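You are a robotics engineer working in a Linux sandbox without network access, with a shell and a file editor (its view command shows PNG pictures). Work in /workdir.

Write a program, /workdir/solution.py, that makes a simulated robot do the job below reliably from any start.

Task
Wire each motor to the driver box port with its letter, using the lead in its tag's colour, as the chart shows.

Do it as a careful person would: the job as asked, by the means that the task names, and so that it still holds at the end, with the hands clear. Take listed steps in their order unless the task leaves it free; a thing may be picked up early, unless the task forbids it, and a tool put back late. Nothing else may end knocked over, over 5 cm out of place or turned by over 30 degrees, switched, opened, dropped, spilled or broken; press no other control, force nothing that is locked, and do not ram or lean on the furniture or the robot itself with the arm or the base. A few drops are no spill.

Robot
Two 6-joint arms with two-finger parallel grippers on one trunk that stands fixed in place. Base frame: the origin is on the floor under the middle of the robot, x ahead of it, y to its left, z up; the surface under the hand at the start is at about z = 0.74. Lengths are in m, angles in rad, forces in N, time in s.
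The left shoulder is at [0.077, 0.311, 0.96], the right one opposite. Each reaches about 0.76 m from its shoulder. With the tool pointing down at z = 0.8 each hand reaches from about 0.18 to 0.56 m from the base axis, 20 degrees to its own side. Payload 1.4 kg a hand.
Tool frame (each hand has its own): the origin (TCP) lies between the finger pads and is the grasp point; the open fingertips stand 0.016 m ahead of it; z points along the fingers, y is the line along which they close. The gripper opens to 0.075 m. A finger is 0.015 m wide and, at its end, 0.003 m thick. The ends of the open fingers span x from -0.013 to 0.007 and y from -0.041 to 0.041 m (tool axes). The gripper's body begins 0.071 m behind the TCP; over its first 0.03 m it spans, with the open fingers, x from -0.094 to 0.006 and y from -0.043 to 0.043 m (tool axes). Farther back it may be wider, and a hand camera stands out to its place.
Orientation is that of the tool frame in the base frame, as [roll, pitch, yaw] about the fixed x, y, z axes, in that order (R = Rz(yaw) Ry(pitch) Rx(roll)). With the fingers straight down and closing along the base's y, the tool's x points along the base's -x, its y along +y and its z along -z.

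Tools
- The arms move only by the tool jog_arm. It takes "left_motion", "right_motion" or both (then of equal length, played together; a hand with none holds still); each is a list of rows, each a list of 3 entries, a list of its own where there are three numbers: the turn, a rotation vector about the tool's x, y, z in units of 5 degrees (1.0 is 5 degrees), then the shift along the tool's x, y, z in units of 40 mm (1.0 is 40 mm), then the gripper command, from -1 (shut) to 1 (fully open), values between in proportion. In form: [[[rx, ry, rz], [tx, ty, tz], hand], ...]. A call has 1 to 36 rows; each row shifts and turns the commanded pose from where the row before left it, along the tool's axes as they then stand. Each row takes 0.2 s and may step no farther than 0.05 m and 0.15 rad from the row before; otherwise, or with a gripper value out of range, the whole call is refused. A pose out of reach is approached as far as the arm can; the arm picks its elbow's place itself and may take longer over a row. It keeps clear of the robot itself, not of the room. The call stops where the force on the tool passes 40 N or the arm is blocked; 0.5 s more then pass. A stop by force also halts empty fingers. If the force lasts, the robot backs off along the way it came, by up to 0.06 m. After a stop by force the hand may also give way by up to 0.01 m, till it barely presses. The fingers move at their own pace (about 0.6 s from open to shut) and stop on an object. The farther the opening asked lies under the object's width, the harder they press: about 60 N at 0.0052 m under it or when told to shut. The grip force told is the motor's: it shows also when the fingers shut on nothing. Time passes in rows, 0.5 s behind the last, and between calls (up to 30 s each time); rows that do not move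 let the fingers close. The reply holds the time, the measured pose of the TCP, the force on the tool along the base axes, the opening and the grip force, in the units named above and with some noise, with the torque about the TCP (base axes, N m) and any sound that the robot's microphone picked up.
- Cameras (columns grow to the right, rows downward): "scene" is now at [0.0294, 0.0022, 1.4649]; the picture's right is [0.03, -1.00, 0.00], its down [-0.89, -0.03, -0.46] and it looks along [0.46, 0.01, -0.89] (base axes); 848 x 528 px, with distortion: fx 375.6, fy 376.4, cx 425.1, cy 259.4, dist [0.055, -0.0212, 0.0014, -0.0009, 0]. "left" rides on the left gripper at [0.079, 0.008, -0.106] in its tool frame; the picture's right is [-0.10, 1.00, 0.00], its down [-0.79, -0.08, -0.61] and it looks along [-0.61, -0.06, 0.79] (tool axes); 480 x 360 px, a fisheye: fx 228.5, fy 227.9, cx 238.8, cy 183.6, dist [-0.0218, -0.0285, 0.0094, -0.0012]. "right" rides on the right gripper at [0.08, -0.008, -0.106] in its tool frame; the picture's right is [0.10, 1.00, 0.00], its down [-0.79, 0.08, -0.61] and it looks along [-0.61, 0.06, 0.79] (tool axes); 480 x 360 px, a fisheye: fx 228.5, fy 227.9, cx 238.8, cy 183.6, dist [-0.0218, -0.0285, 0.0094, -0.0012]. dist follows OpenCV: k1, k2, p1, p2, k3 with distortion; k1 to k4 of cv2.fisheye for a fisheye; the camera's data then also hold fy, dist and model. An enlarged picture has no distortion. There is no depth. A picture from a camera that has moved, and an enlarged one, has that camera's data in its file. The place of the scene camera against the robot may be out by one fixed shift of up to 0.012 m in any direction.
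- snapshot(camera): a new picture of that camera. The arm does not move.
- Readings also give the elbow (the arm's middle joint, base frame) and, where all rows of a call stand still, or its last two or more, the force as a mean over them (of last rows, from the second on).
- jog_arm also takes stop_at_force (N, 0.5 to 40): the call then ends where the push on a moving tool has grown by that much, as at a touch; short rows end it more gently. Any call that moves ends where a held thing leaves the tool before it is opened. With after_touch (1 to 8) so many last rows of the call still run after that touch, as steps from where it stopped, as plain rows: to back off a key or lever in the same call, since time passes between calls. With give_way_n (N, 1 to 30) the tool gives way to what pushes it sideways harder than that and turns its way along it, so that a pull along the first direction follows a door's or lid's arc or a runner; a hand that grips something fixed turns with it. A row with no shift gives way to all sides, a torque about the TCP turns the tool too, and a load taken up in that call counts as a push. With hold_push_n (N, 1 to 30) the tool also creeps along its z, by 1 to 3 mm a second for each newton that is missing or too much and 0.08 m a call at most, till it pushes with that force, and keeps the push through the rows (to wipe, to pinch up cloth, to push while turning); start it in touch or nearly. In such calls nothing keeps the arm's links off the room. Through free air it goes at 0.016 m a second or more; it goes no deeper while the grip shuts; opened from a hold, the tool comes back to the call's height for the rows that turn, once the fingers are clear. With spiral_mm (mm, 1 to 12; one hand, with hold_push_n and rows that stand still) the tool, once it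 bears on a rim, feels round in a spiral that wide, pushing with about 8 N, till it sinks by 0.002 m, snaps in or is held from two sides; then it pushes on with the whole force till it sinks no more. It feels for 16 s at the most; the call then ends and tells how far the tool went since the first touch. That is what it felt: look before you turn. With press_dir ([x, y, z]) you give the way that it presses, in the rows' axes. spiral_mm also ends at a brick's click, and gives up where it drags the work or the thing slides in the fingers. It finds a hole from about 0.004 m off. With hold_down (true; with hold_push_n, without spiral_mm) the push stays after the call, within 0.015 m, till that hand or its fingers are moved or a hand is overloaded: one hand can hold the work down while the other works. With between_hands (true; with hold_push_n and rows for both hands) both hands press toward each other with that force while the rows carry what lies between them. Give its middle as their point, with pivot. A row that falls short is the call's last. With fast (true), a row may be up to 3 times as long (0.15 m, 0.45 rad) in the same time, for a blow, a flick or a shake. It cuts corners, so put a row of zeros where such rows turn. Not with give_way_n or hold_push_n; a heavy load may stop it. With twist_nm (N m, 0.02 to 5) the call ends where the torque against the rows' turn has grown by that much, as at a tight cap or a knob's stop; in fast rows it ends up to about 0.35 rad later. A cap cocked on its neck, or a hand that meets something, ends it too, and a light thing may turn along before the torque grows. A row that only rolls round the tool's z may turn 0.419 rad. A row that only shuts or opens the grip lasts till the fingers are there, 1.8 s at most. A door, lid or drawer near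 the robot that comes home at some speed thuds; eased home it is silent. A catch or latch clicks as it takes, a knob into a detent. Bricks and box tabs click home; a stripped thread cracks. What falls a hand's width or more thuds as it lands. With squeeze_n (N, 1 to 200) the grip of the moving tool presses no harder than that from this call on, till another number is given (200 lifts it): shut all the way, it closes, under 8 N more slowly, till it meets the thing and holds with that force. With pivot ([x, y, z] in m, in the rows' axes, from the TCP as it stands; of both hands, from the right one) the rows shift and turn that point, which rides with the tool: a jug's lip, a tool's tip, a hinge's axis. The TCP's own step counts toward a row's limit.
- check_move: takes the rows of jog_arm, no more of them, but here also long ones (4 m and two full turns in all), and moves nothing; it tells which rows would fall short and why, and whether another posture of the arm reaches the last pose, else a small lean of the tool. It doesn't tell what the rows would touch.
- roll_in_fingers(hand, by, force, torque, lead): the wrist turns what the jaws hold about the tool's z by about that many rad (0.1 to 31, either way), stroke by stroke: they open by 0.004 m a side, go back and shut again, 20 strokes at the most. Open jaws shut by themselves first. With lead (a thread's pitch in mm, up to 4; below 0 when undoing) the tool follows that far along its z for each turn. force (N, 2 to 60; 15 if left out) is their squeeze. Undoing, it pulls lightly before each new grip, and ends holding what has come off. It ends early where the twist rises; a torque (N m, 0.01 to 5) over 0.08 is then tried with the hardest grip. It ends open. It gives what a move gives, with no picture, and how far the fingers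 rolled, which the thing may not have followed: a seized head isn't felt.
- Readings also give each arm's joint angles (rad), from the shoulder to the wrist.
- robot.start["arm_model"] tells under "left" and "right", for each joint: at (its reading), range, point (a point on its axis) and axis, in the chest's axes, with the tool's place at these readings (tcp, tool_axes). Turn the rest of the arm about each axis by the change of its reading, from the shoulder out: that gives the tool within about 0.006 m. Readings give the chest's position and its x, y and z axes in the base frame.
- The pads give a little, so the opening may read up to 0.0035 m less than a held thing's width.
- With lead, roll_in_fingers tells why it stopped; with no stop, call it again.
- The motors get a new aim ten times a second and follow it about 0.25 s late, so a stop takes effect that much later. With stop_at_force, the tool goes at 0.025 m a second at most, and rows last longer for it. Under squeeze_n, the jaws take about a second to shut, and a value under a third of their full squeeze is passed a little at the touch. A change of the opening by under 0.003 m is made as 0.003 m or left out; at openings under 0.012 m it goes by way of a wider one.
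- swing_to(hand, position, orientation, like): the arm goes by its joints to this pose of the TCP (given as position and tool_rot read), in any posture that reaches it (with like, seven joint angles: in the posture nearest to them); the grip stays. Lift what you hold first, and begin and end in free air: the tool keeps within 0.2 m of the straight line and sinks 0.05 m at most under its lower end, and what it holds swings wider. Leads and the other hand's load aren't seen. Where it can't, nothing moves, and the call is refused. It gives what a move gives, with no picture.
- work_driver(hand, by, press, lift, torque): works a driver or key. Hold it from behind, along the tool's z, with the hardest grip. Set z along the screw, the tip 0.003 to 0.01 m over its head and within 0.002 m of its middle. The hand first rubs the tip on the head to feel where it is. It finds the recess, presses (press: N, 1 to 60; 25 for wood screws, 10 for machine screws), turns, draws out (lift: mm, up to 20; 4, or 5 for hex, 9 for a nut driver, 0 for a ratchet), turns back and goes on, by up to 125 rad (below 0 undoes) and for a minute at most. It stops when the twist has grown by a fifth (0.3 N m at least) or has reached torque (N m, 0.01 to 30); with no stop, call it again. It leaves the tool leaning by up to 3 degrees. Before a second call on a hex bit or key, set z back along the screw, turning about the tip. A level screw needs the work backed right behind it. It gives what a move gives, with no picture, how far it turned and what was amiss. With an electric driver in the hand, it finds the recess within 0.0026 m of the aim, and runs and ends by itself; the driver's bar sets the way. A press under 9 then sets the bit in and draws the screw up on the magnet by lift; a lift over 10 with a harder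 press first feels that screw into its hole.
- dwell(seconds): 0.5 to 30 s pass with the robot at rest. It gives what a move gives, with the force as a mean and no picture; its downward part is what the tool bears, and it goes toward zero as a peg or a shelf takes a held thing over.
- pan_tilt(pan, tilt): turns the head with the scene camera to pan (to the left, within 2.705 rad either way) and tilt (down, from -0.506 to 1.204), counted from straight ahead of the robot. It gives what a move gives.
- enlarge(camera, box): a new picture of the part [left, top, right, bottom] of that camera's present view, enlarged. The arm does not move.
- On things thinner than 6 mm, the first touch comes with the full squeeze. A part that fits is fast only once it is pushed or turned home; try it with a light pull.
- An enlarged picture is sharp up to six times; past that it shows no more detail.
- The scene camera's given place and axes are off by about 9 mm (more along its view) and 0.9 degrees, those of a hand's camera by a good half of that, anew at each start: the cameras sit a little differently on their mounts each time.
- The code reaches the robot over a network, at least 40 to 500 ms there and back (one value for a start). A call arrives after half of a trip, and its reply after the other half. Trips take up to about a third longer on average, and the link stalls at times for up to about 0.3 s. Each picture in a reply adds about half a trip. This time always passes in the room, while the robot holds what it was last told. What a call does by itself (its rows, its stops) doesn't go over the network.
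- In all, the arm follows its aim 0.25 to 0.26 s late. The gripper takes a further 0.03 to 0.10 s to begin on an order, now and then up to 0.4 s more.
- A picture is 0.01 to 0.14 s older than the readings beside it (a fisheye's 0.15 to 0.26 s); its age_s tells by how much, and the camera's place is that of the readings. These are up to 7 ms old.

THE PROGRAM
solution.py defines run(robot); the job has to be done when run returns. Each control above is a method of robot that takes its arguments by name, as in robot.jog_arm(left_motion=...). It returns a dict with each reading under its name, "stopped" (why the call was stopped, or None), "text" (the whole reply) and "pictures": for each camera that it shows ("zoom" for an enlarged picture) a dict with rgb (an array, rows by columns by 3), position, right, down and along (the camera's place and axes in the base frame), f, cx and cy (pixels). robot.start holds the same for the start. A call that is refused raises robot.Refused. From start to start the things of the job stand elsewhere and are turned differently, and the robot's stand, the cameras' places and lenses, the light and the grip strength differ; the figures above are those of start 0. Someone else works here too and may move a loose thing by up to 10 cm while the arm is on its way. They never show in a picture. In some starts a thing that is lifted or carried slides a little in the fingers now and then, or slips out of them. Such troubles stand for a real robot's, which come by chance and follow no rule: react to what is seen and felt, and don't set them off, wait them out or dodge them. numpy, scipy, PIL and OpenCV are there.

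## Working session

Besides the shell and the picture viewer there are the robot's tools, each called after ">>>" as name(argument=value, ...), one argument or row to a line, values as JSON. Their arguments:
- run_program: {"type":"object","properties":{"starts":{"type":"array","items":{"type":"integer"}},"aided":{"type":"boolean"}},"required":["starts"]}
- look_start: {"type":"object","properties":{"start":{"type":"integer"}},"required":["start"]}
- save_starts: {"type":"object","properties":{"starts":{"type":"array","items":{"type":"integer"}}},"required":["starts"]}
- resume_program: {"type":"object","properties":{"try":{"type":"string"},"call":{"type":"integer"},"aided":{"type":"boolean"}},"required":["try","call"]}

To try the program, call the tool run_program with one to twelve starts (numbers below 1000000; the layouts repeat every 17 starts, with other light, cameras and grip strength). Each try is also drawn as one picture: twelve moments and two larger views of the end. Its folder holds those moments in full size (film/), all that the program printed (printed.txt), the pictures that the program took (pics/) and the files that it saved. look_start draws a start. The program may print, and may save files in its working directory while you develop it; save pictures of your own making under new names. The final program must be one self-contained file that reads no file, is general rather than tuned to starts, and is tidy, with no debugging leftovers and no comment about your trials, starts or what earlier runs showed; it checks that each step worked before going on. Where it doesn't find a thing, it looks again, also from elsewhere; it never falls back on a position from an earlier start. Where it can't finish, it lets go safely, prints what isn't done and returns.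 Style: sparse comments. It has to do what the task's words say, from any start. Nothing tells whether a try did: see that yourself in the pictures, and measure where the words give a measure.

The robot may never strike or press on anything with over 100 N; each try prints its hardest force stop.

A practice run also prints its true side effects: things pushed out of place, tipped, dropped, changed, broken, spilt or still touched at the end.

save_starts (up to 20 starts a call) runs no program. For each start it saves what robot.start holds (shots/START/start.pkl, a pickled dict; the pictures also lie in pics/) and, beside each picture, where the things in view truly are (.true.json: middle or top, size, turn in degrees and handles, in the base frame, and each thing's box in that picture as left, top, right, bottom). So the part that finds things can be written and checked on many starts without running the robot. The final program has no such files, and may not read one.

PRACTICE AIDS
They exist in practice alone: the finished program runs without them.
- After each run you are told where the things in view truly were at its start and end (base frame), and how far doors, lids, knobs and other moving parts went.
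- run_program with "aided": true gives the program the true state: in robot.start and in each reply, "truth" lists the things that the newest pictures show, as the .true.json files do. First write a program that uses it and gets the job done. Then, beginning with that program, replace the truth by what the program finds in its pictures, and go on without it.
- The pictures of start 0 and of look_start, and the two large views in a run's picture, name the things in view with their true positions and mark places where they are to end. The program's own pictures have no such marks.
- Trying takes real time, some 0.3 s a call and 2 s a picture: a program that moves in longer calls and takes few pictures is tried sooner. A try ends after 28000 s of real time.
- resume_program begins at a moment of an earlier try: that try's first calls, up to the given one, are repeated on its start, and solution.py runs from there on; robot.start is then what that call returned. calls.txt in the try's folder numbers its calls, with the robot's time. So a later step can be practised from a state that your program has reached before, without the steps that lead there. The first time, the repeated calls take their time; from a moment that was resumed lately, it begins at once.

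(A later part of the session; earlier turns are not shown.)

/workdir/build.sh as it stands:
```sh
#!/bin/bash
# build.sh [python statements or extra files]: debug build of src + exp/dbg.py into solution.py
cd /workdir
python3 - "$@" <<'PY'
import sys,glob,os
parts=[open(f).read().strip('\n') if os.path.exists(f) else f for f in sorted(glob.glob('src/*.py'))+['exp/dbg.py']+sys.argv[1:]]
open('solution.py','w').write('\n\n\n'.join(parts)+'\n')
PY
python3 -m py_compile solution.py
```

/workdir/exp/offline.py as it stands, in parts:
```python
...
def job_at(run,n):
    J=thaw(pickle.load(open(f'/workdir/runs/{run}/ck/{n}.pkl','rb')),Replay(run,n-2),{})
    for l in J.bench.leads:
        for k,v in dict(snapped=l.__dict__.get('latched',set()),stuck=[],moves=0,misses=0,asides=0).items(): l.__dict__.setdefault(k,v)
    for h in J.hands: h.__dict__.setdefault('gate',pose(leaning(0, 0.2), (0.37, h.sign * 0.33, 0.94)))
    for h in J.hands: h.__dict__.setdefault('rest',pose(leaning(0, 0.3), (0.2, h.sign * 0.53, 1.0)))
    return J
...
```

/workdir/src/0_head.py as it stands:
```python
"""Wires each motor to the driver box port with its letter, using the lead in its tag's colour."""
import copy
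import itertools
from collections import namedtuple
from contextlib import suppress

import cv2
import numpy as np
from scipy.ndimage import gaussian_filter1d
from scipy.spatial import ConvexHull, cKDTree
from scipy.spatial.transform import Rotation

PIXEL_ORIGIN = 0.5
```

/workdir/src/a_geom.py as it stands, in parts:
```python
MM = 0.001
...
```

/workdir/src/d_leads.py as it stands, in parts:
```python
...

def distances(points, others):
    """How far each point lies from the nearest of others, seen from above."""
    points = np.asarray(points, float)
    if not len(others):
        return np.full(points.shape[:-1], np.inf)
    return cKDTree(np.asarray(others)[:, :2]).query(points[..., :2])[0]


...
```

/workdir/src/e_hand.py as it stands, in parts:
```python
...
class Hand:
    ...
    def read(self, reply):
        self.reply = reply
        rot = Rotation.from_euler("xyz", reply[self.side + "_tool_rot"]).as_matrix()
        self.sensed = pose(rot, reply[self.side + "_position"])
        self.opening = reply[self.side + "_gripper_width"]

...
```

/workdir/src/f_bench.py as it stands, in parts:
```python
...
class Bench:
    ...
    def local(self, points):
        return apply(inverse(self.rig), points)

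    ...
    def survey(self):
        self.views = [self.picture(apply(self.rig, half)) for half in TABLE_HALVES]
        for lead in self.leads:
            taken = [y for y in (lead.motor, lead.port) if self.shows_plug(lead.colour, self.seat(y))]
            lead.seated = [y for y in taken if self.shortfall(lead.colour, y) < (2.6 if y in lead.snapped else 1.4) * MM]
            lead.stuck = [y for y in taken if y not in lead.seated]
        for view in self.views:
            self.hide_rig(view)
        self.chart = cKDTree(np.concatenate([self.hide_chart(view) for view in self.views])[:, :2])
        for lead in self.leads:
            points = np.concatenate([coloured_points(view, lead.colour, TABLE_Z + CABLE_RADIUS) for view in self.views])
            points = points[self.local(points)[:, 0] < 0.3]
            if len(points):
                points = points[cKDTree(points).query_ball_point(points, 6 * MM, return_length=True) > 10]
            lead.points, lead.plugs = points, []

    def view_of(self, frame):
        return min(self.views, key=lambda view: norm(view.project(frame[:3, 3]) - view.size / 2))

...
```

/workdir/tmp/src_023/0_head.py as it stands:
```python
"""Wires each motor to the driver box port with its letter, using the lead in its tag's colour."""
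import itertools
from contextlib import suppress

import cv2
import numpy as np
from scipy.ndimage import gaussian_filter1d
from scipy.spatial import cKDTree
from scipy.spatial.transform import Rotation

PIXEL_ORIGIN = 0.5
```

```bash
cd /workdir && cat src/h_job*; cat exp/dbg.py exp/brief.py exp/t7.py
```

```text
MOST_MOVES = 16  # for one plug
NOSE = np.array([17 * MM, 0, 0])
SEARCH = np.array([(0, 0), (0, 0), (0, 1.2), (0, -1.2), (1.2, 0), (-1.2, 0)]) * MM
ROCKING = np.radians([(3, 0), (0, 3), (-3, 0), (0, -3), (3, 0), (0, 3), (-3, 0), (0, -3), (0, 0)])


class Mating:
    """A held plug and its socket. The fit is tight, so the plug is rocked while it is pushed."""

    def __init__(self, hand, seat, aside):
        self.hand, self.seat, self.aside = hand, seat, aside

    def tool(self, back, rock=(0, 0)):
        nose = pose(turn([0, *rock]), NOSE + (-back, *self.aside))
        return self.seat @ nose @ pose(at=-NOSE) @ inverse(self.hand.held)

    def miss(self):
        return apply(inverse(self.seat) @ self.hand.tool @ self.hand.held, NOSE) - NOSE - (0, *self.aside)

    def push(self, force, rock=(0, 0)):
        return self.hand.pressing(self.tool(3 * MM, rock), force * self.seat[:3, 0], apply(self.seat, NOSE))

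    def rock(self, force):
        """Rocks the plug under a push or pull; returns what was heard."""
        ramp = [self.push(share * force) for share in np.linspace(0, 1, 2 + int(abs(force) / 3.5))]
        return self.hand.jog(ramp + [self.push(force, rock) for rock in ROCKING] + ramp[-2::-1], may_stop=True)

    def holds(self, pull):
        depth = self.miss()[0]
        self.hand.jog([self.push(-pull / 2), self.push(-pull)], may_stop=True)
        note('  pulled', self.miss() * 1000)  #D
        return self.miss()[0] > max(depth - 6 * MM, -0.012)

    def drive_home(self):
        """Returns whether the plug stays in the socket, and whether it was heard to snap."""
        self.hand.jog([pose(at=self.hand.lag) @ self.hand.as_read(self.tool(back * MM)) for back in (7, 5, 3)])
        note('  touched', self.miss() * 1000, true(self.hand))  #D
        for force in (11, 15, 19, 23):
            snapped = "snap" in self.rock(force)
            note('  pushed', self.miss() * 1000, force, self.hand.strayed and 'stop' or None, true(self.hand), snapped)  #D
            if not self.holds(3):
                return False, False
            if snapped:
                return True, True
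        for pull in (4, 7):
            self.rock(-pull)
            if not self.holds(3):
                return False, False
        return True, False


class Job:
    def __init__(self, robot):
        self.robot = robot
        self.bench = Bench(robot)
        self.hands = [Hand(robot, side) for side in ("left", "right")]
        self.planner = Planner(self.bench, self.hands)

    def prepare(self):
        for hand in self.hands:
            hand.park()
        if not self.bench.look_anew():
            raise Setback("the driver box and the motors were not found")
        for hand in self.hands:
            for y in (0.15, 0.1, 0.2):
                hand.order = FULL_OPENING
                hand.move(self.bench.rig @ pose(leaning(0, 0.2), (-0.16, hand.sign * y, 0.125)))
                if hand.find_fingers() and self.see_rig(hand, hand.sign * y, reach=0.045):
                    break
            hand.park()

    def fit_rig(self, hand, view, guess, leeway, **stages):
        """Fits the rig in a hand's view, leaving out what plugs cover."""
        bench, unmasked = self.bench, view.blocked.copy()
        plugs = [guess @ inverse(bench.rig) @ bench.seat(y) for lead in bench.leads for y in lead.seated + lead.stuck]
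        for plug in plugs + ([] if hand.held is None else [hand.tool @ hand.held]):
            block(view, apply(plug, np.r_[corners(PLUG_BODY), corners(PLUG_CONE)]), 0.7 * MM)
        fit = fit_model([view], bench.model, guess, leeway, **stages)
        view.blocked = unmasked
        return fit

    def see_rig(self, hand, y, reach=0.0):
        """Learns where the hand truly is from its view of the rig around y; returns that view."""
        rig = self.bench.rig
        if reach:
            view = hand.look()
            edges = self.bench.model(self.bench.local(view.eye))[0][0]
            edges, toward = edges.pick(np.abs(edges.points[:, 1] - y) < 0.14), unit(apply(rig, (0, y, 0.03)) - view.eye)
            slides = [slide_model(view, edges, "white", turned_about(view.eye, toward * roll) @ rig, reach)
                      for roll in np.radians(np.arange(-10, 11, 2.5))]
            fits = [self.fit_rig(hand, view, guess, [0.015] * 3 + [0.05] * 3, stages=(4, 3, 3, 2, 1.4, 1, 1))
                    for _, guess in sorted(slides, key=lambda slide: -slide[0])[:2]]
            fit = max(fits, key=lambda fit: fit.share)
            note(' wide rig %.2f %d' % (fit.share, fit.support))  #D
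            if fit.share < 0.42:
                return None
            hand.learn(rig @ inverse(fit.frame) @ hand.tool)
        view = hand.look_closely(apply(rig, (0, y, 0.03)), 0.06)
        fit = self.fit_rig(hand, view, rig, [0.005] * 3 + [0.015, 0.0005, 0.015])  # a close view tells little of the pitch
        note(' rig %.2f %d' % (fit.share, fit.support), np.sqrt(np.diag(fit.spread))[:3] * 1000, 'moved at socket', (apply(inverse(rig) @ fit.frame, (0, y, SOCKET_Z)) - (0, y, SOCKET_Z)) * 1000)  #D
        if fit.share < 0.38 or fit.support < 25:
            return view if reach else None
        view.camera = rig @ inverse(fit.frame) @ view.camera
        hand.learn(rig @ inverse(fit.frame) @ hand.tool)
        note('  offset', hand.offset * 1000, np.degrees(turn_of(hand.skew)))  #D
        return view

    def see_held(self, hand, colour, view=None):
        """Finds how the plug lies in the fingers."""
        plug, leeway = hand.tool @ hand.held, [0.003] * 3 + [0.1] * 3
        view = (view or hand.look_closely(plug[:3, 3], 0.028)).only(colour)
        fit = fit_model([view], PlugModel(colour), plug, leeway)
        if fit.share < 0.75 or fit.support < 18:
            note('  held fit poor %.2f %d' % (fit.share, fit.support))  #D
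            view = hand.look_closely(plug[:3, 3], 0.03).only(colour)
            guesses = [plug @ pose(turn([0, pitch, 0]), (0, 0, z)) for pitch in np.radians(np.arange(-40, 41, 10))
                       for z in (0, -4 * MM, 4 * MM, -8 * MM)]
            fit = fit_plug(view, colour, guesses, [0.005, 0.002, 0.005, 0.05, 0.2, 0.05])
        note('  held', show(plug_grasp(40) @ inverse(hand.tool) @ fit.frame), '%.2f %d' % (fit.share, fit.support), hand.opening)  #D
        if fit.share < 0.6 or fit.support < 12 or not 0.01 < hand.opening < 0.019:
            raise Setback(f"the {colour} plug is not in the fingers as it should be")
        hand.held = inverse(hand.tool) @ fit.frame

    def take(self, hand, grasp, plug, colour):
        def tool_on(plug):
            pitch = np.clip(-np.arcsin(plug[2, 0]), -0.06, 0.35)
            return flat(*plug[:3, 3], heading(plug)) @ pose(turn([0, pitch, 0])) @ grasp

        hand.order = PICK_OPENING
        hand.move(*hand.round_body(plug), lifted(plug @ grasp, 0.1), lifted(plug @ grasp, 0.04))
        fit = plug_near(hand.look_closely(plug[:3, 3], 0.055).only(colour), colour, plug)
        if fit is None:
            raise Setback(f"the {colour} plug is not where it was seen")
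        note(' seen', show(inverse(plug) @ fit.frame), '%.2f %.2f' % (fit.share, fit.agreement))  #D
        hand.creep(lifted(tool_on(fit.frame), 0.016))
        for _ in range(4):
            plug = fit.frame
            fit = fit_plug(hand.look_closely(plug[:3, 3], 0.03).only(colour), colour, [plug], [0.005] * 3 + [0.08, 0.08, 0.1])
            if fit.share < 0.55 or fit.agreement < 0.6:
                raise Setback(f"the {colour} plug is no longer between the fingers")
            tool = tool_on(fit.frame)
            miss = fit.frame[:3, :3].T @ (apply(hand.tool, APEX) - apply(tool, APEX))
            note(' plug %.2f %.2f' % (fit.share, fit.agreement), eul(fit.frame), 'miss', miss * 1000)  #D
            if np.all(np.abs(miss) < np.array([2.5, 3, 2]) * MM):
                break
            hand.creep(tool, 2 * MM)
        if np.abs(miss).max() > 7 * MM:
            raise Setback(f"the fingers do not get around the {colour} plug")
        hand.set_opening(0.0)
        hand.held = inverse(hand.tool) @ fit.frame

    def see_both(self, hand, colour, y, reach):
        """Finds the socket and the held plug, and checks that the fingers leave the plug's front free."""
        view = self.see_rig(hand, y, reach) or self.see_rig(hand, y, 0.035)
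        if view is None:
            raise Setback("the socket is not to be seen")
        self.see_held(hand, colour, view)
        apex, *front = apply(inverse(hand.held), np.array([APEX, (-0.008, 0, 0.016), (-0.036, 0, -0.017)]))
        if max(front[0][0], front[1][0]) > PLUG_BODY[1, 0] - 2 * MM or apex[0] < PLUG_BODY[0, 0] - 2 * MM or apex[2] > 2 * MM:
            raise Setback(f"the {colour} plug is held badly")
        note('  place', show(inverse(self.bench.seat(y)) @ hand.tool @ hand.held), true(hand))  #D

    def line_up(self, mating, colour, y):
        """Brings the plug's nose up to the socket's mouth in short steps, looking after each."""
        hand = mating.hand
        self.see_both(hand, colour, y, 0.025)
        hand.creep(mating.tool(0.028))
        hand.creep(mating.tool(0.02))
        self.see_both(hand, colour, y, 0.0)
        for back in np.array([16.5, 14.5, 13, 12, 11.2, 10.5, 10, 9.5]) * MM:
            hand.creep(mating.tool(back))
            if back < 15 * MM:
                self.see_rig(hand, y)
            note('  near', mating.miss() * 1000, show(inverse(mating.seat) @ hand.tool @ hand.held), true(hand))  #D
            if mating.miss()[0] > -12 * MM and np.abs(mating.miss()[1:]).max() < 0.6 * MM:
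                break

    def insert(self, hand, lead, y, started):
        for aside in SEARCH:
            mating = Mating(hand, self.bench.seat(y), aside)
            if started:
                self.see_rig(hand, y, 0.025)
            else:
                self.line_up(mating, lead.colour, y)
            stays, snapped = mating.drive_home()
            if snapped:
                lead.snapped.add(y)
            if stays:
                hand.jog([pose(at=hand.lag) @ hand.sensed], may_stop=True)
                return
            hand.move(mating.tool(0.04), speed=0.1)
            started = False
        raise Setback(f"the {lead.colour} plug did not go into its socket")

    def let_go(self, hand):
        hand.set_opening(0.028)
        hand.held = None
        hand.move(pose(at=self.bench.rig[:3, :3] @ (-0.008, 0, 0.045)) @ hand.tool, speed=0.12)

    def carry(self, lead, hand, grasp, plug, way, socket):
        """Takes a plug along the way and into the socket; with no socket, lays it down."""
        note('CARRY', lead.colour, hand.side, socket, *(show(inverse(self.bench.rig) @ stop) for stop in [plug] + way))  #D
        REC.colour = lead.colour  #D
        lead.misses += 1
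        self.take(hand, grasp, plug, lead.colour)
        if way:
            hand.move(lifted(hand.tool, 0.025), speed=0.12)
            self.see_held(hand, lead.colour)
            hand.move(*(stop @ inverse(hand.held) for stop in way[1:]), speed=0.16)
        lead.misses = 0
        if socket is not None:
            lead.snapped.discard(socket)
            self.insert(hand, lead, socket, started=not way)
        self.let_go(hand)

    def tow(self, lead, hand, grip, way, _):
        """Takes the lead by its cable and pulls it along the way."""
        note('TOW', lead.colour, hand.side, *(show(inverse(self.bench.rig) @ stop) for stop in [grip] + way[::3] + way[-1:]))  #D
        lead.misses += 1
        hand.order = PICK_OPENING
        hand.move(*hand.round_body(grip), lifted(grip, 0.11), lifted(grip, 0.035))
        tip = apply(grip, APEX)
        view = hand.look_closely(tip, 0.05)
        self.bench.hide_rig(view)
        near = [frame[:3, 3] for frame in strands(coloured_points(view, lead.colour, TABLE_Z + CABLE_RADIUS))
                if abs(frame[:3, 0] @ grip[:3, 1]) < 0.4]
        if distances(tip, near) > 0.022:
            raise Setback(f"the {lead.colour} cable is not where it was seen")
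        cable = min(near, key=lambda point: norm(point - tip))
        note(' cable', (cable - tip) * 1000)  #D
        grip = pose(at=(cable - tip) * (1, 1, 0)) @ grip
        hand.move(lifted(grip, 0.012), lifted(grip, -0.012), speed=0.1, may_stop=True)
        hand.set_opening(0.0)
        note(' gripped', hand.opening, show(inverse(grip) @ hand.tool))  #D
        hand.held = pose(at=APEX)
        if hand.opening < 0.7 * MM:
            raise Setback(f"the fingers missed the {lead.colour} cable")
        hand.move(*way, speed=0.14)
        lead.misses = 0
        self.let_go(hand)

    def put_down(self, hand):
        """After a setback: lays whatever the hand holds on the table and lets go."""
        x, y, _ = self.bench.local(apply(hand.tool, APEX))
        back = min(0.0, LANE - x) if abs(y) < RIG_END + 0.03 and x < 0.02 else 0.0
        hand.move(pose(at=self.bench.rig[:3, :3] @ (back, 0, 0)) @ hand.tool, speed=0.1)
        hand.move(lifted(hand.tool, TABLE_Z + 4 * MM - apply(hand.tool, APEX)[2]), speed=0.1)
        self.let_go(hand)

    def step(self, lead):
        """Brings one lead a step further."""
        lead.moves += 1
        move = self.planner.next_move(lead)
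        if move is None:
            self.bench.look_anew()
            raise Setback(f"the {lead.colour} lead is out of sight or reach")
        (self.carry if isinstance(move, Carry) else self.tow)(*move)

    def urgency(self, lead):
        """Leads that have to change sides go first, and take up the room before their motors only when all have."""
        if lead.changes_side is None and len(lead.points):
            lead.changes_side = np.median(self.bench.local(lead.points)[:, 1]) * lead.motor < 0
        stage = bool(lead.seated) if lead.changes_side else 3 - bool(lead.seated)
        return lead.moves // 8, not lead.stuck, stage

    def clear_away(self):
        """Leaves both hands empty and out of the head camera's way."""
        for hand in self.hands:
            if hand.held is not None:
                with suppress(Setback):
                    self.put_down(hand)
            if hand.held is not None:
                hand.set_opening(PICK_OPENING)
                hand.held = None
            with suppress(self.robot.Refused):
                hand.park()

    def work(self):
        for _ in range(70):
            before = [len(lead.seated) for lead in self.bench.leads]
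            self.bench.survey()
            for lead, count in zip(self.bench.leads, before):
                if len(lead.seated) > count:
                    lead.moves = 0
            checkpoint(self)  #D
            if LIMIT and REC.t > LIMIT: return  #D
            todo = [lead for lead in self.bench.leads if lead.empty and lead.moves < MOST_MOVES]
            if not todo:
                return
            try:
                self.step(min(todo, key=self.urgency))
            except (Setback, self.robot.Refused) as setback:
                note('SETBACK', setback)  #D
                print("Trying again:", setback)
                if STRICT: return  #D
            self.clear_away()


def run(robot):
    robot = Recorder(robot)  #D
    job = Job(robot)
    robot.job = job  #D
    try:
        job.prepare()
        job.work()
    except Setback as setback:
        print("Stopped:", setback)
    for lead in job.bench.leads:
        if lead.empty:
            print(f"Not done: motor {lead.letter} is not wired to port {lead.letter} with the {lead.colour} lead.")
import pickle, os, time, copy
np.set_printoptions(precision=1,suppress=True,linewidth=200)
LOG=open('log.txt','w')
REC=None; FILM=False; STRICT=False; LIMIT=0
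def note(*a): print('[%d %.0fs]'%((REC.n,REC.t) if REC else (0,0)),*a,file=LOG,flush=True)
def show(T): return '%s %s'%(T[:3,3]*1000,np.degrees(Rotation.from_matrix(T[:3,:3]).as_euler('xyz')))
class Recorder:
    def __init__(self,robot,n=0):
        global REC
        self.robot,self.n,self.start,self.Refused=robot,n,robot.start,robot.Refused; self.f=open('replies.pkl','wb'); REC=self; self.job=None; self.truth=[]; self.colour=''; self.t=0
    def __getattr__(self,name):
        fn=getattr(self.robot,name)
        def call(**kw):
            self.n+=1
            r=fn(**kw)
            if name=='check_move':
                if 'fall short' in r['text']: note('check',r['text'][:160])
                return r
            self.t=r.get('time_s',self.t); self.truth=r.get('truth') or []
            aims={h.side:(h.aim.copy(),h.tool) for h in self.job.hands} if self.job else None
            pickle.dump((self.n,name,kw,dict({k:v for k,v in r.items() if k not in('pictures',)},cams={k:{a:b for a,b in p.items() if a!='rgb'} for k,p in (r.get('pictures') or {}).items()}),aims),self.f); self.f.flush()
            for k,p in (r.get('pictures') or {}).items():
                os.makedirs('p',exist_ok=True); cv2.imwrite('p/%04d_%s.jpg'%(self.n,kw.get('camera',k)),p['rgb'][...,::-1],[1,92])
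            extra=[l for l in r['text'].split('\n') if l.split(':')[0] not in KNOWN and 'joints allow' not in l]
            if extra and name!='enlarge' and name!='snapshot': note('   SAYS',extra)
            return r
        return call
KNOWN={'stops so far','time_s','chest position','chest axes','head pan, tilt','truth'}|{s+'_'+k for s in('left','right') for k in ('position','tool_rot','contact_force','mean force','ft_torque','gripper_width','grip_force','joint angles','elbow')}
def freeze(o,memo):
    if isinstance(o,cKDTree): return o
    if isinstance(o,Recorder): return ('__robot__',)
    if type(o).__module__==Hand.__module__ and not isinstance(o,Exception):
        if id(o) in memo: return ('__ref__',id(o))
        memo.add(id(o))
        d={k:v for k,v in vars(o).items()}
        if isinstance(o,View): d.update(rgb=np.zeros((2,2,3),'f4'),layers={},blocked=np.zeros((2,2),'f4'))
        if 'reply' in d: d['reply']={k:v for k,v in d['reply'].items() if k!='pictures'}
        return ('__obj__',type(o).__name__,{k:freeze(v,memo) for k,v in d.items()},id(o))
    if isinstance(o,dict): return {k:freeze(v,memo) for k,v in o.items()}
    if isinstance(o,list): return [freeze(v,memo) for v in o]
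    return o
def thaw(o,robot,memo):
    if isinstance(o,tuple) and o and isinstance(o[0],str):
        if o[0]=='__robot__': return robot
        if o[0]=='__ref__': return memo[o[1]]
        if o[0]=='__obj__':
            x=memo[o[3]]=object.__new__(globals()[o[1]]); x.__dict__.update({k:thaw(v,robot,memo) for k,v in o[2].items()}); return x
    if isinstance(o,dict): return {k:thaw(v,robot,memo) for k,v in o.items()}
    if isinstance(o,list): return [thaw(v,robot,memo) for v in o]
    return o
def checkpoint(job,tag=''):
    os.makedirs('ck',exist_ok=True); pickle.dump(freeze(job,set()),open('ck/%d.pkl'%REC.n,'wb')); note('CHECKPOINT',REC.n,tag)
def restore(robot,run,n):
    rec=Recorder(robot,n); rec.job=thaw(pickle.load(open('/workdir/runs/%s/ck/%d.pkl'%(run,n),'rb')),rec,{}); return rec.job
def eul(T): return np.degrees(Rotation.from_matrix(T[:3,:3]).as_euler('xyz'))
def true(hand):
    ps=[x for x in REC.truth if x['name']==REC.colour+' plug']
    if not ps: return ''
    p=min(ps,key=lambda x:norm(np.array(x['centre'])-hand.sensed[:3,3])); return 'TRUE %s %s %s'%(np.array(p['centre'])*1000,p.get('yaw'),p.get('tilt'))
import sys,re
# brief.py run_startS [from [to]]: compact log
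run=sys.argv[1]; lo=int(sys.argv[2]) if len(sys.argv)>2 else 0; hi=int(sys.argv[3]) if len(sys.argv)>3 else 1e9
out=''
for l in open(f'/workdir/runs/{run}/log.txt'):
    m=re.match(r'\[(\d+) (\d+)s\] +(\S+) ?(.*)',l)
    if not m: continue
    n,t,k,r=m.groups()
    if not lo<=int(n)<=hi: continue
    nums=lambda s:[round(float(v)) for v in re.findall(r'-?\d+\.?\d*',s)]
    if k=='CHECKPOINT': out+=f'\n#{n} {t}s'
    elif k in('CARRY','TOW'):
        w=r.split(' ',3 if k=='CARRY' else 2); v=nums(w[-1]); out+=f" {k} {w[0]} {w[1][0]} {w[2][:6] if k=='CARRY' else ''} ({v[0]},{v[1]},{v[5]}°)>({v[-6]},{v[-5]},{v[-1]}°)"
    elif k=='SETBACK': out+=f' !!{n} {r[:60]}'
    elif k=='pushed': v=nums(r); out+=f" p{v[0]}"+('S' if r.endswith('True') else '')+('' if 'None' in r else '(stop)')
    elif k=='pulled': out+=f"/{nums(r)[0]}"
    elif k=='wiggled': out+=f" w{nums(r)[0]}"
    elif k=='seated?': out+=f' seated?{r[:12]}'
    elif k=='SAYS':
        for x in eval(r):
            if not x.startswith(('stops so far','heard: snap')): out+=f' [{n}:{x[:90]}]'
    elif k not in('plug','rig','wide','offset','held','place','before','seen','cable','gripped','SAYS','check'): out+=f' {k} {r[:80]}'
lines=out.split('\n'); N=int(__import__('os').environ.get('N',16))
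if __import__('os').environ.get('BAD'): lines=[l for l in lines if re.search(r'!!|\[|seated|TOW|p-?\d+/|stop',l)]+lines[-1:]
print(run,'\n'.join(l[:230] for l in lines[:N]), '...(%d more)'%(len(lines)-N) if len(lines)>N else '')
exec(open('/workdir/exp/offline.py').read())
# usage: t7.py run:ck[:colour] ... -> what the planner would do (pale: predicted lead after a tow)
note=lambda *a:None
ims=[]
for a in sys.argv[1:]:
    run,n,*col=a.split(':'); J=job_at(run,int(n)); J.bench.survey(); ways=[]; after=[]
    todo=[l for l in J.bench.leads if l.empty]; R=inverse(J.bench.rig)
    f=lambda T:'(%d,%d,%d)'%(*(R@T)[:2,3]*1000,np.degrees(heading(R@T)))
    for l in ([l for l in todo if l.colour in col] if col else [min(todo,key=J.urgency)]):
        t=time.time(); m=J.planner.next_move(l)
        if isinstance(m,Tow): s='TOW %s %s %s>%s'%(m.lead.colour,m.hand.side,f(m.grip),f(m.way[-1])); ways.append([m.grip]+m.way); after.append((m.lead.colour,apply(m.move,m.lead.points)))
        elif m: s='CARRY %s %s lean %d %s %s>%s'%(m.lead.colour,m.hand.side,round(np.degrees(np.arcsin(m.grasp[0,2]))),m.socket,f(m.plug),f((m.way or [m.plug])[-1])); ways.append([m.plug]+m.way)
        else: s='none'
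        print(a[4:],l.colour,len(l.plugs),s,'%.1fs'%(time.time()-t))
    im=draw(J,ways,size=2.2)
    for c,pts in after:
        for x,y,_ in J.bench.local(pts[::6]): cv2.circle(im,(int((0.66-y)*1000/2.2),int((0.32-x)*1000/2.2)),0,tuple(int(255-(255-v)*0.6) for v in RGB[c]))
    cv2.putText(im,a[4:],(3,35),0,0.45,(0,0,0)); ims.append(im[20:262])
tile(ims,'tmp/a.png',2)
```

```bash
cd /workdir && cat exp/offline.py && cat > exp/t16.py <<'EOF'
exec(open('/workdir/exp/offline.py').read())
# clusters of each colour's points
from scipy.sparse.csgraph import connected_components
note=lambda *a:None
for a in sys.argv[1:]:
    run,n=a.split(':'); J=job_at(run,int(n)); J.bench.survey()
    for l in J.bench.leads:
        t=cKDTree(l.points); k,lab=connected_components(t.sparse_distance_matrix(t,0.005))
        print(a[4:],l.colour,[(int((lab==i).sum()),*np.round(J.bench.local(l.points[lab==i]).mean(0)[:2]*1000).astype(int).tolist()) for i in range(k)])
EOF
python3 exp/t16.py 023_start6:17 023_start15:17 023_start16:17
```

```text
# offline helpers: load a checkpointed job with its survey pictures
exec(open('/workdir/exp/lib.py').read())
def note(*a): print(*a)
def show(T): return '%s %s'%((T[:3,3]*1000).round(0),eul(T).round(0))
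src=open('/workdir/exp/dbg.py').read()
exec(src[src.index('def thaw'):src.index('def checkpoint')])
def picture(run,n,R=None):
    R=R or replies(run); x=[x for x in R if x[0]==n][0]
    (k,p),=x[3]['cams'].items(); p=dict(p); p['rgb']=cv2.imread(glob.glob(f'/workdir/runs/{run}/p/{n:04d}_*')[0])[...,::-1]; return p
class Replay:
    def __init__(self,run,n): self.run,self.n,self.R=run,n,replies(run)
    Refused=KeyError
    def check_move(self,**k): return {'text':'every row is in reach'}
    def enlarge(self,camera,box): self.n+=1; return {'pictures':{'zoom':picture(self.run,self.n,self.R)}}
    def snapshot(self,camera): self.n+=1; return {'pictures':{camera:picture(self.run,self.n,self.R)}}
def job_at(run,n):
    J=thaw(pickle.load(open(f'/workdir/runs/{run}/ck/{n}.pkl','rb')),Replay(run,n-2),{})
    for l in J.bench.leads:
        for k,v in dict(snapped=l.__dict__.get('latched',set()),stuck=[],moves=0,misses=0,asides=0).items(): l.__dict__.setdefault(k,v)
    for h in J.hands: h.__dict__.setdefault('gate',pose(leaning(0, 0.2), (0.37, h.sign * 0.33, 0.94)))
    for h in J.hands: h.__dict__.setdefault('rest',pose(leaning(0, 0.3), (0.2, h.sign * 0.53, 1.0)))
    return J
RGB={'red':(220,0,0),'yellow':(200,170,0),'green':(0,160,0),'blue':(0,60,230)}
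def draw(J,ways=(),size=1.5):
    b=J.bench; im=np.full((int(620/size),int(1320/size),3),255,'u1')
    def P(p): x,y,_=b.local(p); return (int((0.66-y)*1000/size),int((0.32-x)*1000/size))
    for p in b.chart.data: cv2.circle(im,P(np.r_[p,0.74]),1,(200,200,200))
    for s in b.solids(): cv2.rectangle(im,P(apply(b.rig,s[0])),P(apply(b.rig,s[1])),(0,0,0))
    cv2.line(im,P(apply(b.rig,(-.22,-1,0))),P(apply(b.rig,(-.22,1,0))),(150,150,150))
    for l in b.leads:
        for p in l.points: cv2.circle(im,P(p),0,RGB[l.colour])
        for T in l.plugs: cv2.arrowedLine(im,P(apply(T,(-.02,0,0))),P(apply(T,(.03,0,0))),(0,0,0))
    for way in ways:
        cv2.polylines(im,[np.array([P(T[:3,3]) for T in way])],False,(255,0,255))
        for T in way: cv2.line(im,P(T[:3,3]),P(apply(T,(-.02,0,0))),(0,180,180))
    return im
start6:17 red [(1512, 14, -281), (915, 75, -322)]
start6:17 yellow [(3213, -33, 414), (16, -60, -311), (29, -8, -330), (7, 121, -268)]
start6:17 green [(1066, -10, -396), (812, 38, -358)]
start6:17 blue [(1293, 61, 304), (496, 147, 264)]
start15:17 red [(1356, 11, -321), (568, 127, -306), (300, 112, -249)]
start15:17 yellow [(2749, -59, 352), (697, 30, 369), (18, -36, -323), (35, 84, -325), (7, 122, -243)]
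start15:17 green [(893, -39, -369), (298, 12, -320), (392, 72, -315), (417, 81, -375)]
start15:17 blue [(1221, 78, 377), (737, 125, 320)]
start16:17 red [(1509, 47, -297), (521, 140, -255)]
start16:17 yellow [(3430, -68, 363), (9, -19, -307), (21, 26, -312)]
start16:17 green [(568, 6, -368), (129, 3, -305), (557, 105, -358), (349, 103, -426)]
start16:17 blue [(779, -29, 363), (1113, 3, 297), (440, 77, 338)]
```

```bash
cd /workdir && python3 - <<'EOF'
import re
p='src/f_bench.py'; s=open(p).read()
old=s[s.index("            points = points[self.local(points)[:, 0] < 0.3]"):s.index("    def view_of")]
new="""            lead.points, lead.plugs = without_specks(points[self.local(points)[:, 0] < 0.3]), []

"""
s=s.replace(old,new); open(p,'w').write(s)
p='src/d_leads.py'; s=open(p).read()
s=s.replace('''def distances(points, others):''','''def without_specks(points):
    """Drops small lone groups, as come up where two other colours meet."""
    if not len(points):
        return points
    tree = cKDTree(points)
    groups = connected_components(tree.sparse_distance_matrix(tree, 5 * MM))[1]
    return points[np.bincount(groups)[groups] > 70]


def distances(points, others):''')
open(p,'w').write(s)
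p='src/0_head.py'; s=open(p).read()
s=s.replace("from scipy.spatial import ConvexHull","from scipy.sparse.csgraph import connected_components\nfrom scipy.spatial import ConvexHull")
open(p,'w').write(s)
EOF
./build.sh && cat exp/lib.py | head -30; python3 exp/t7.py 023_start6:17:red:blue 023_start15:17:red:blue 023_start16:17:red:blue 023_start10:17:red:blue
```

```text
import sys; sys.path.insert(0,'/workdir')
import geo, pickle, glob, time, json
for f in sorted(glob.glob('/workdir/src/*.py')): exec(compile(open(f).read(),f,'exec'))
from PIL import Image
np.set_printoptions(precision=4,suppress=True,linewidth=200)
def overlay(view,model,frame,gain=1.3,scale=1):
    im=cv2.resize(np.clip(view.rgb*gain+view.blocked[...,None]*[0,0,40],0,255).astype('u1'),None,fx=scale,fy=scale,interpolation=cv2.INTER_CUBIC)
    for e,l in model(apply(inverse(frame),view.eye)):
        if not len(e.rows): continue
        t=Trace(view,frame,e,l)
        if not len(t.points): continue
        off,st,step=t.search(1)
        for p,o,s,k in zip(t.pixels,off,st,step): cv2.circle(im,tuple(np.round(((p+0.5)*scale-0.5)*16).astype(int)),18,(0,255,255) if abs(o/k)<1.5 and s>7 else (255,0,255),-1,cv2.LINE_AA,4)
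    return im
def tile(ims,out,cols=4):
    h=max(i.shape[0] for i in ims); w=max(i.shape[1] for i in ims); rows=(len(ims)+cols-1)//cols
    W=np.zeros((h*rows,w*cols,3),'u1')
    for k,i in enumerate(ims): W[(k//cols)*h:(k//cols)*h+i.shape[0],(k%cols)*w:(k%cols)*w+i.shape[1]]=i
    Image.fromarray(W).save(out)
def eul(T): return np.degrees(Rotation.from_matrix(T[:3,:3]).as_euler('xyz')).round(2)
def replies(run):
    out=[]
    with open(f'/workdir/runs/{run}/replies.pkl','rb') as f:
        while True:
            try: out.append(pickle.load(f))
            except EOFError: return out
def sensed_of(r,side): return pose(Rotation.from_euler('xyz',r[side+'_tool_rot']).as_matrix(),r[side+'_position'])
def plot(series,size=(320,260),lines=False,title=''):
    im=np.full((size[1],size[0],3),255,'u1'); xs=np.concatenate([s[0] for s in series]); ys=np.concatenate([s[1] for s in series])
    lo=np.array([xs.min(),ys.min()]); hi=np.array([xs.max(),ys.max()])+1e-9
start6:17:red:blue red 2 TOW green right (-87,-333,-112)>(-157,-391,-88) 2.1s
start6:17:red:blue blue 2 TOW blue left (-18,300,-128)>(-188,300,-127) 1.5s
start15:17:red:blue red 2 TOW green right (-75,-388,152)>(-105,-554,-169) 3.0s
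start15:17:red:blue blue 2 TOW yellow left (-125,399,-156)>(-190,511,-176) 2.6s
start16:17:red:blue red 2 TOW green right (-35,-348,118)>(-119,-554,174) 3.5s
start16:17:red:blue blue 2 TOW yellow left (-147,410,-163)>(-155,578,160) 2.4s
start10:17:red:blue red 2 TOW green right (-26,-304,-170)>(-126,-446,-118) 3.6s
start10:17:red:blue blue 2 TOW yellow left (-89,332,177)>(-195,572,108) 3.9s
```

View /workdir/tmp/a.png

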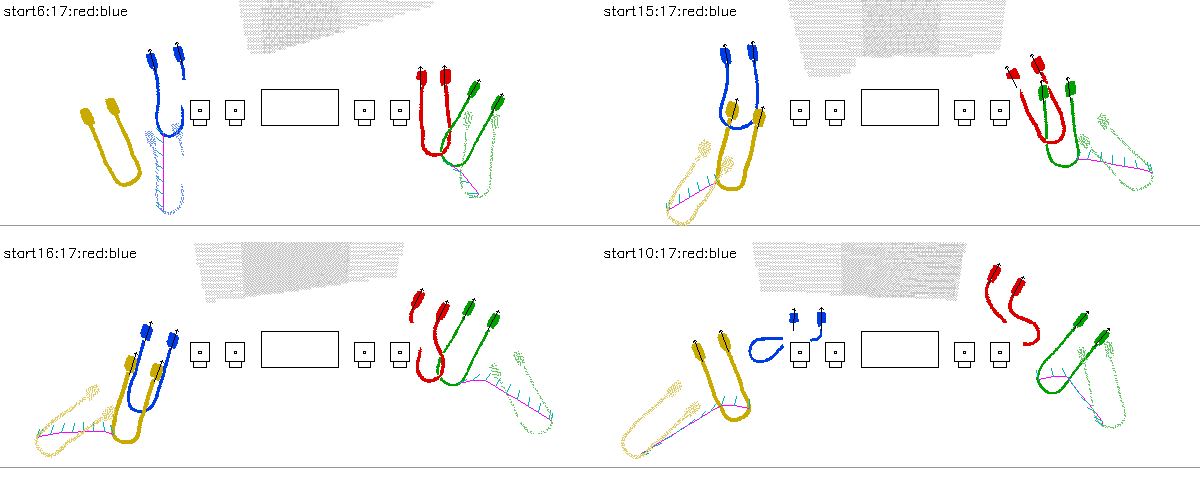

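```bash
cd /workdir && python3 - <<'EOF'
p='exp/brief.py'; s=open(p).read()
s=s.replace("""    elif k=='pushed': v=nums(r); out+=f" p{v[0]}"+('S' if r.endswith('True') else '')+('' if 'None' in r else '(stop)')""",
"""    elif k=='pushed': v=nums(r); out+=f" {v[3]}N:{v[0]}"+('S' if r.endswith('True') else '')+('(stop)' if 'stop' in r else '')
    elif k=='touched': v=nums(r); out+=f" t({v[1]},{v[2]})"
    elif k=='short': out+=f' short {r[:28]}'""")
s=s.replace("'held','place',","'held','place','near',")
s=s.replace("r'!!|\\[|seated|TOW|p-?\\d+/|stop'","r'!!|\\[|seated|short|TOW|15N|stop|t\\(.*t\\('")
open(p,'w').write(s)
EOF
grep -n "BAD" exp/brief.py
./build.sh "LIMIT=900"
```

```text
26:if __import__('os').environ.get('BAD'): lines=[l for l in lines if re.search(r'!!|\[|seated|short|TOW|15N|stop|t\(.*t\(',l)]+lines[-1:]
```

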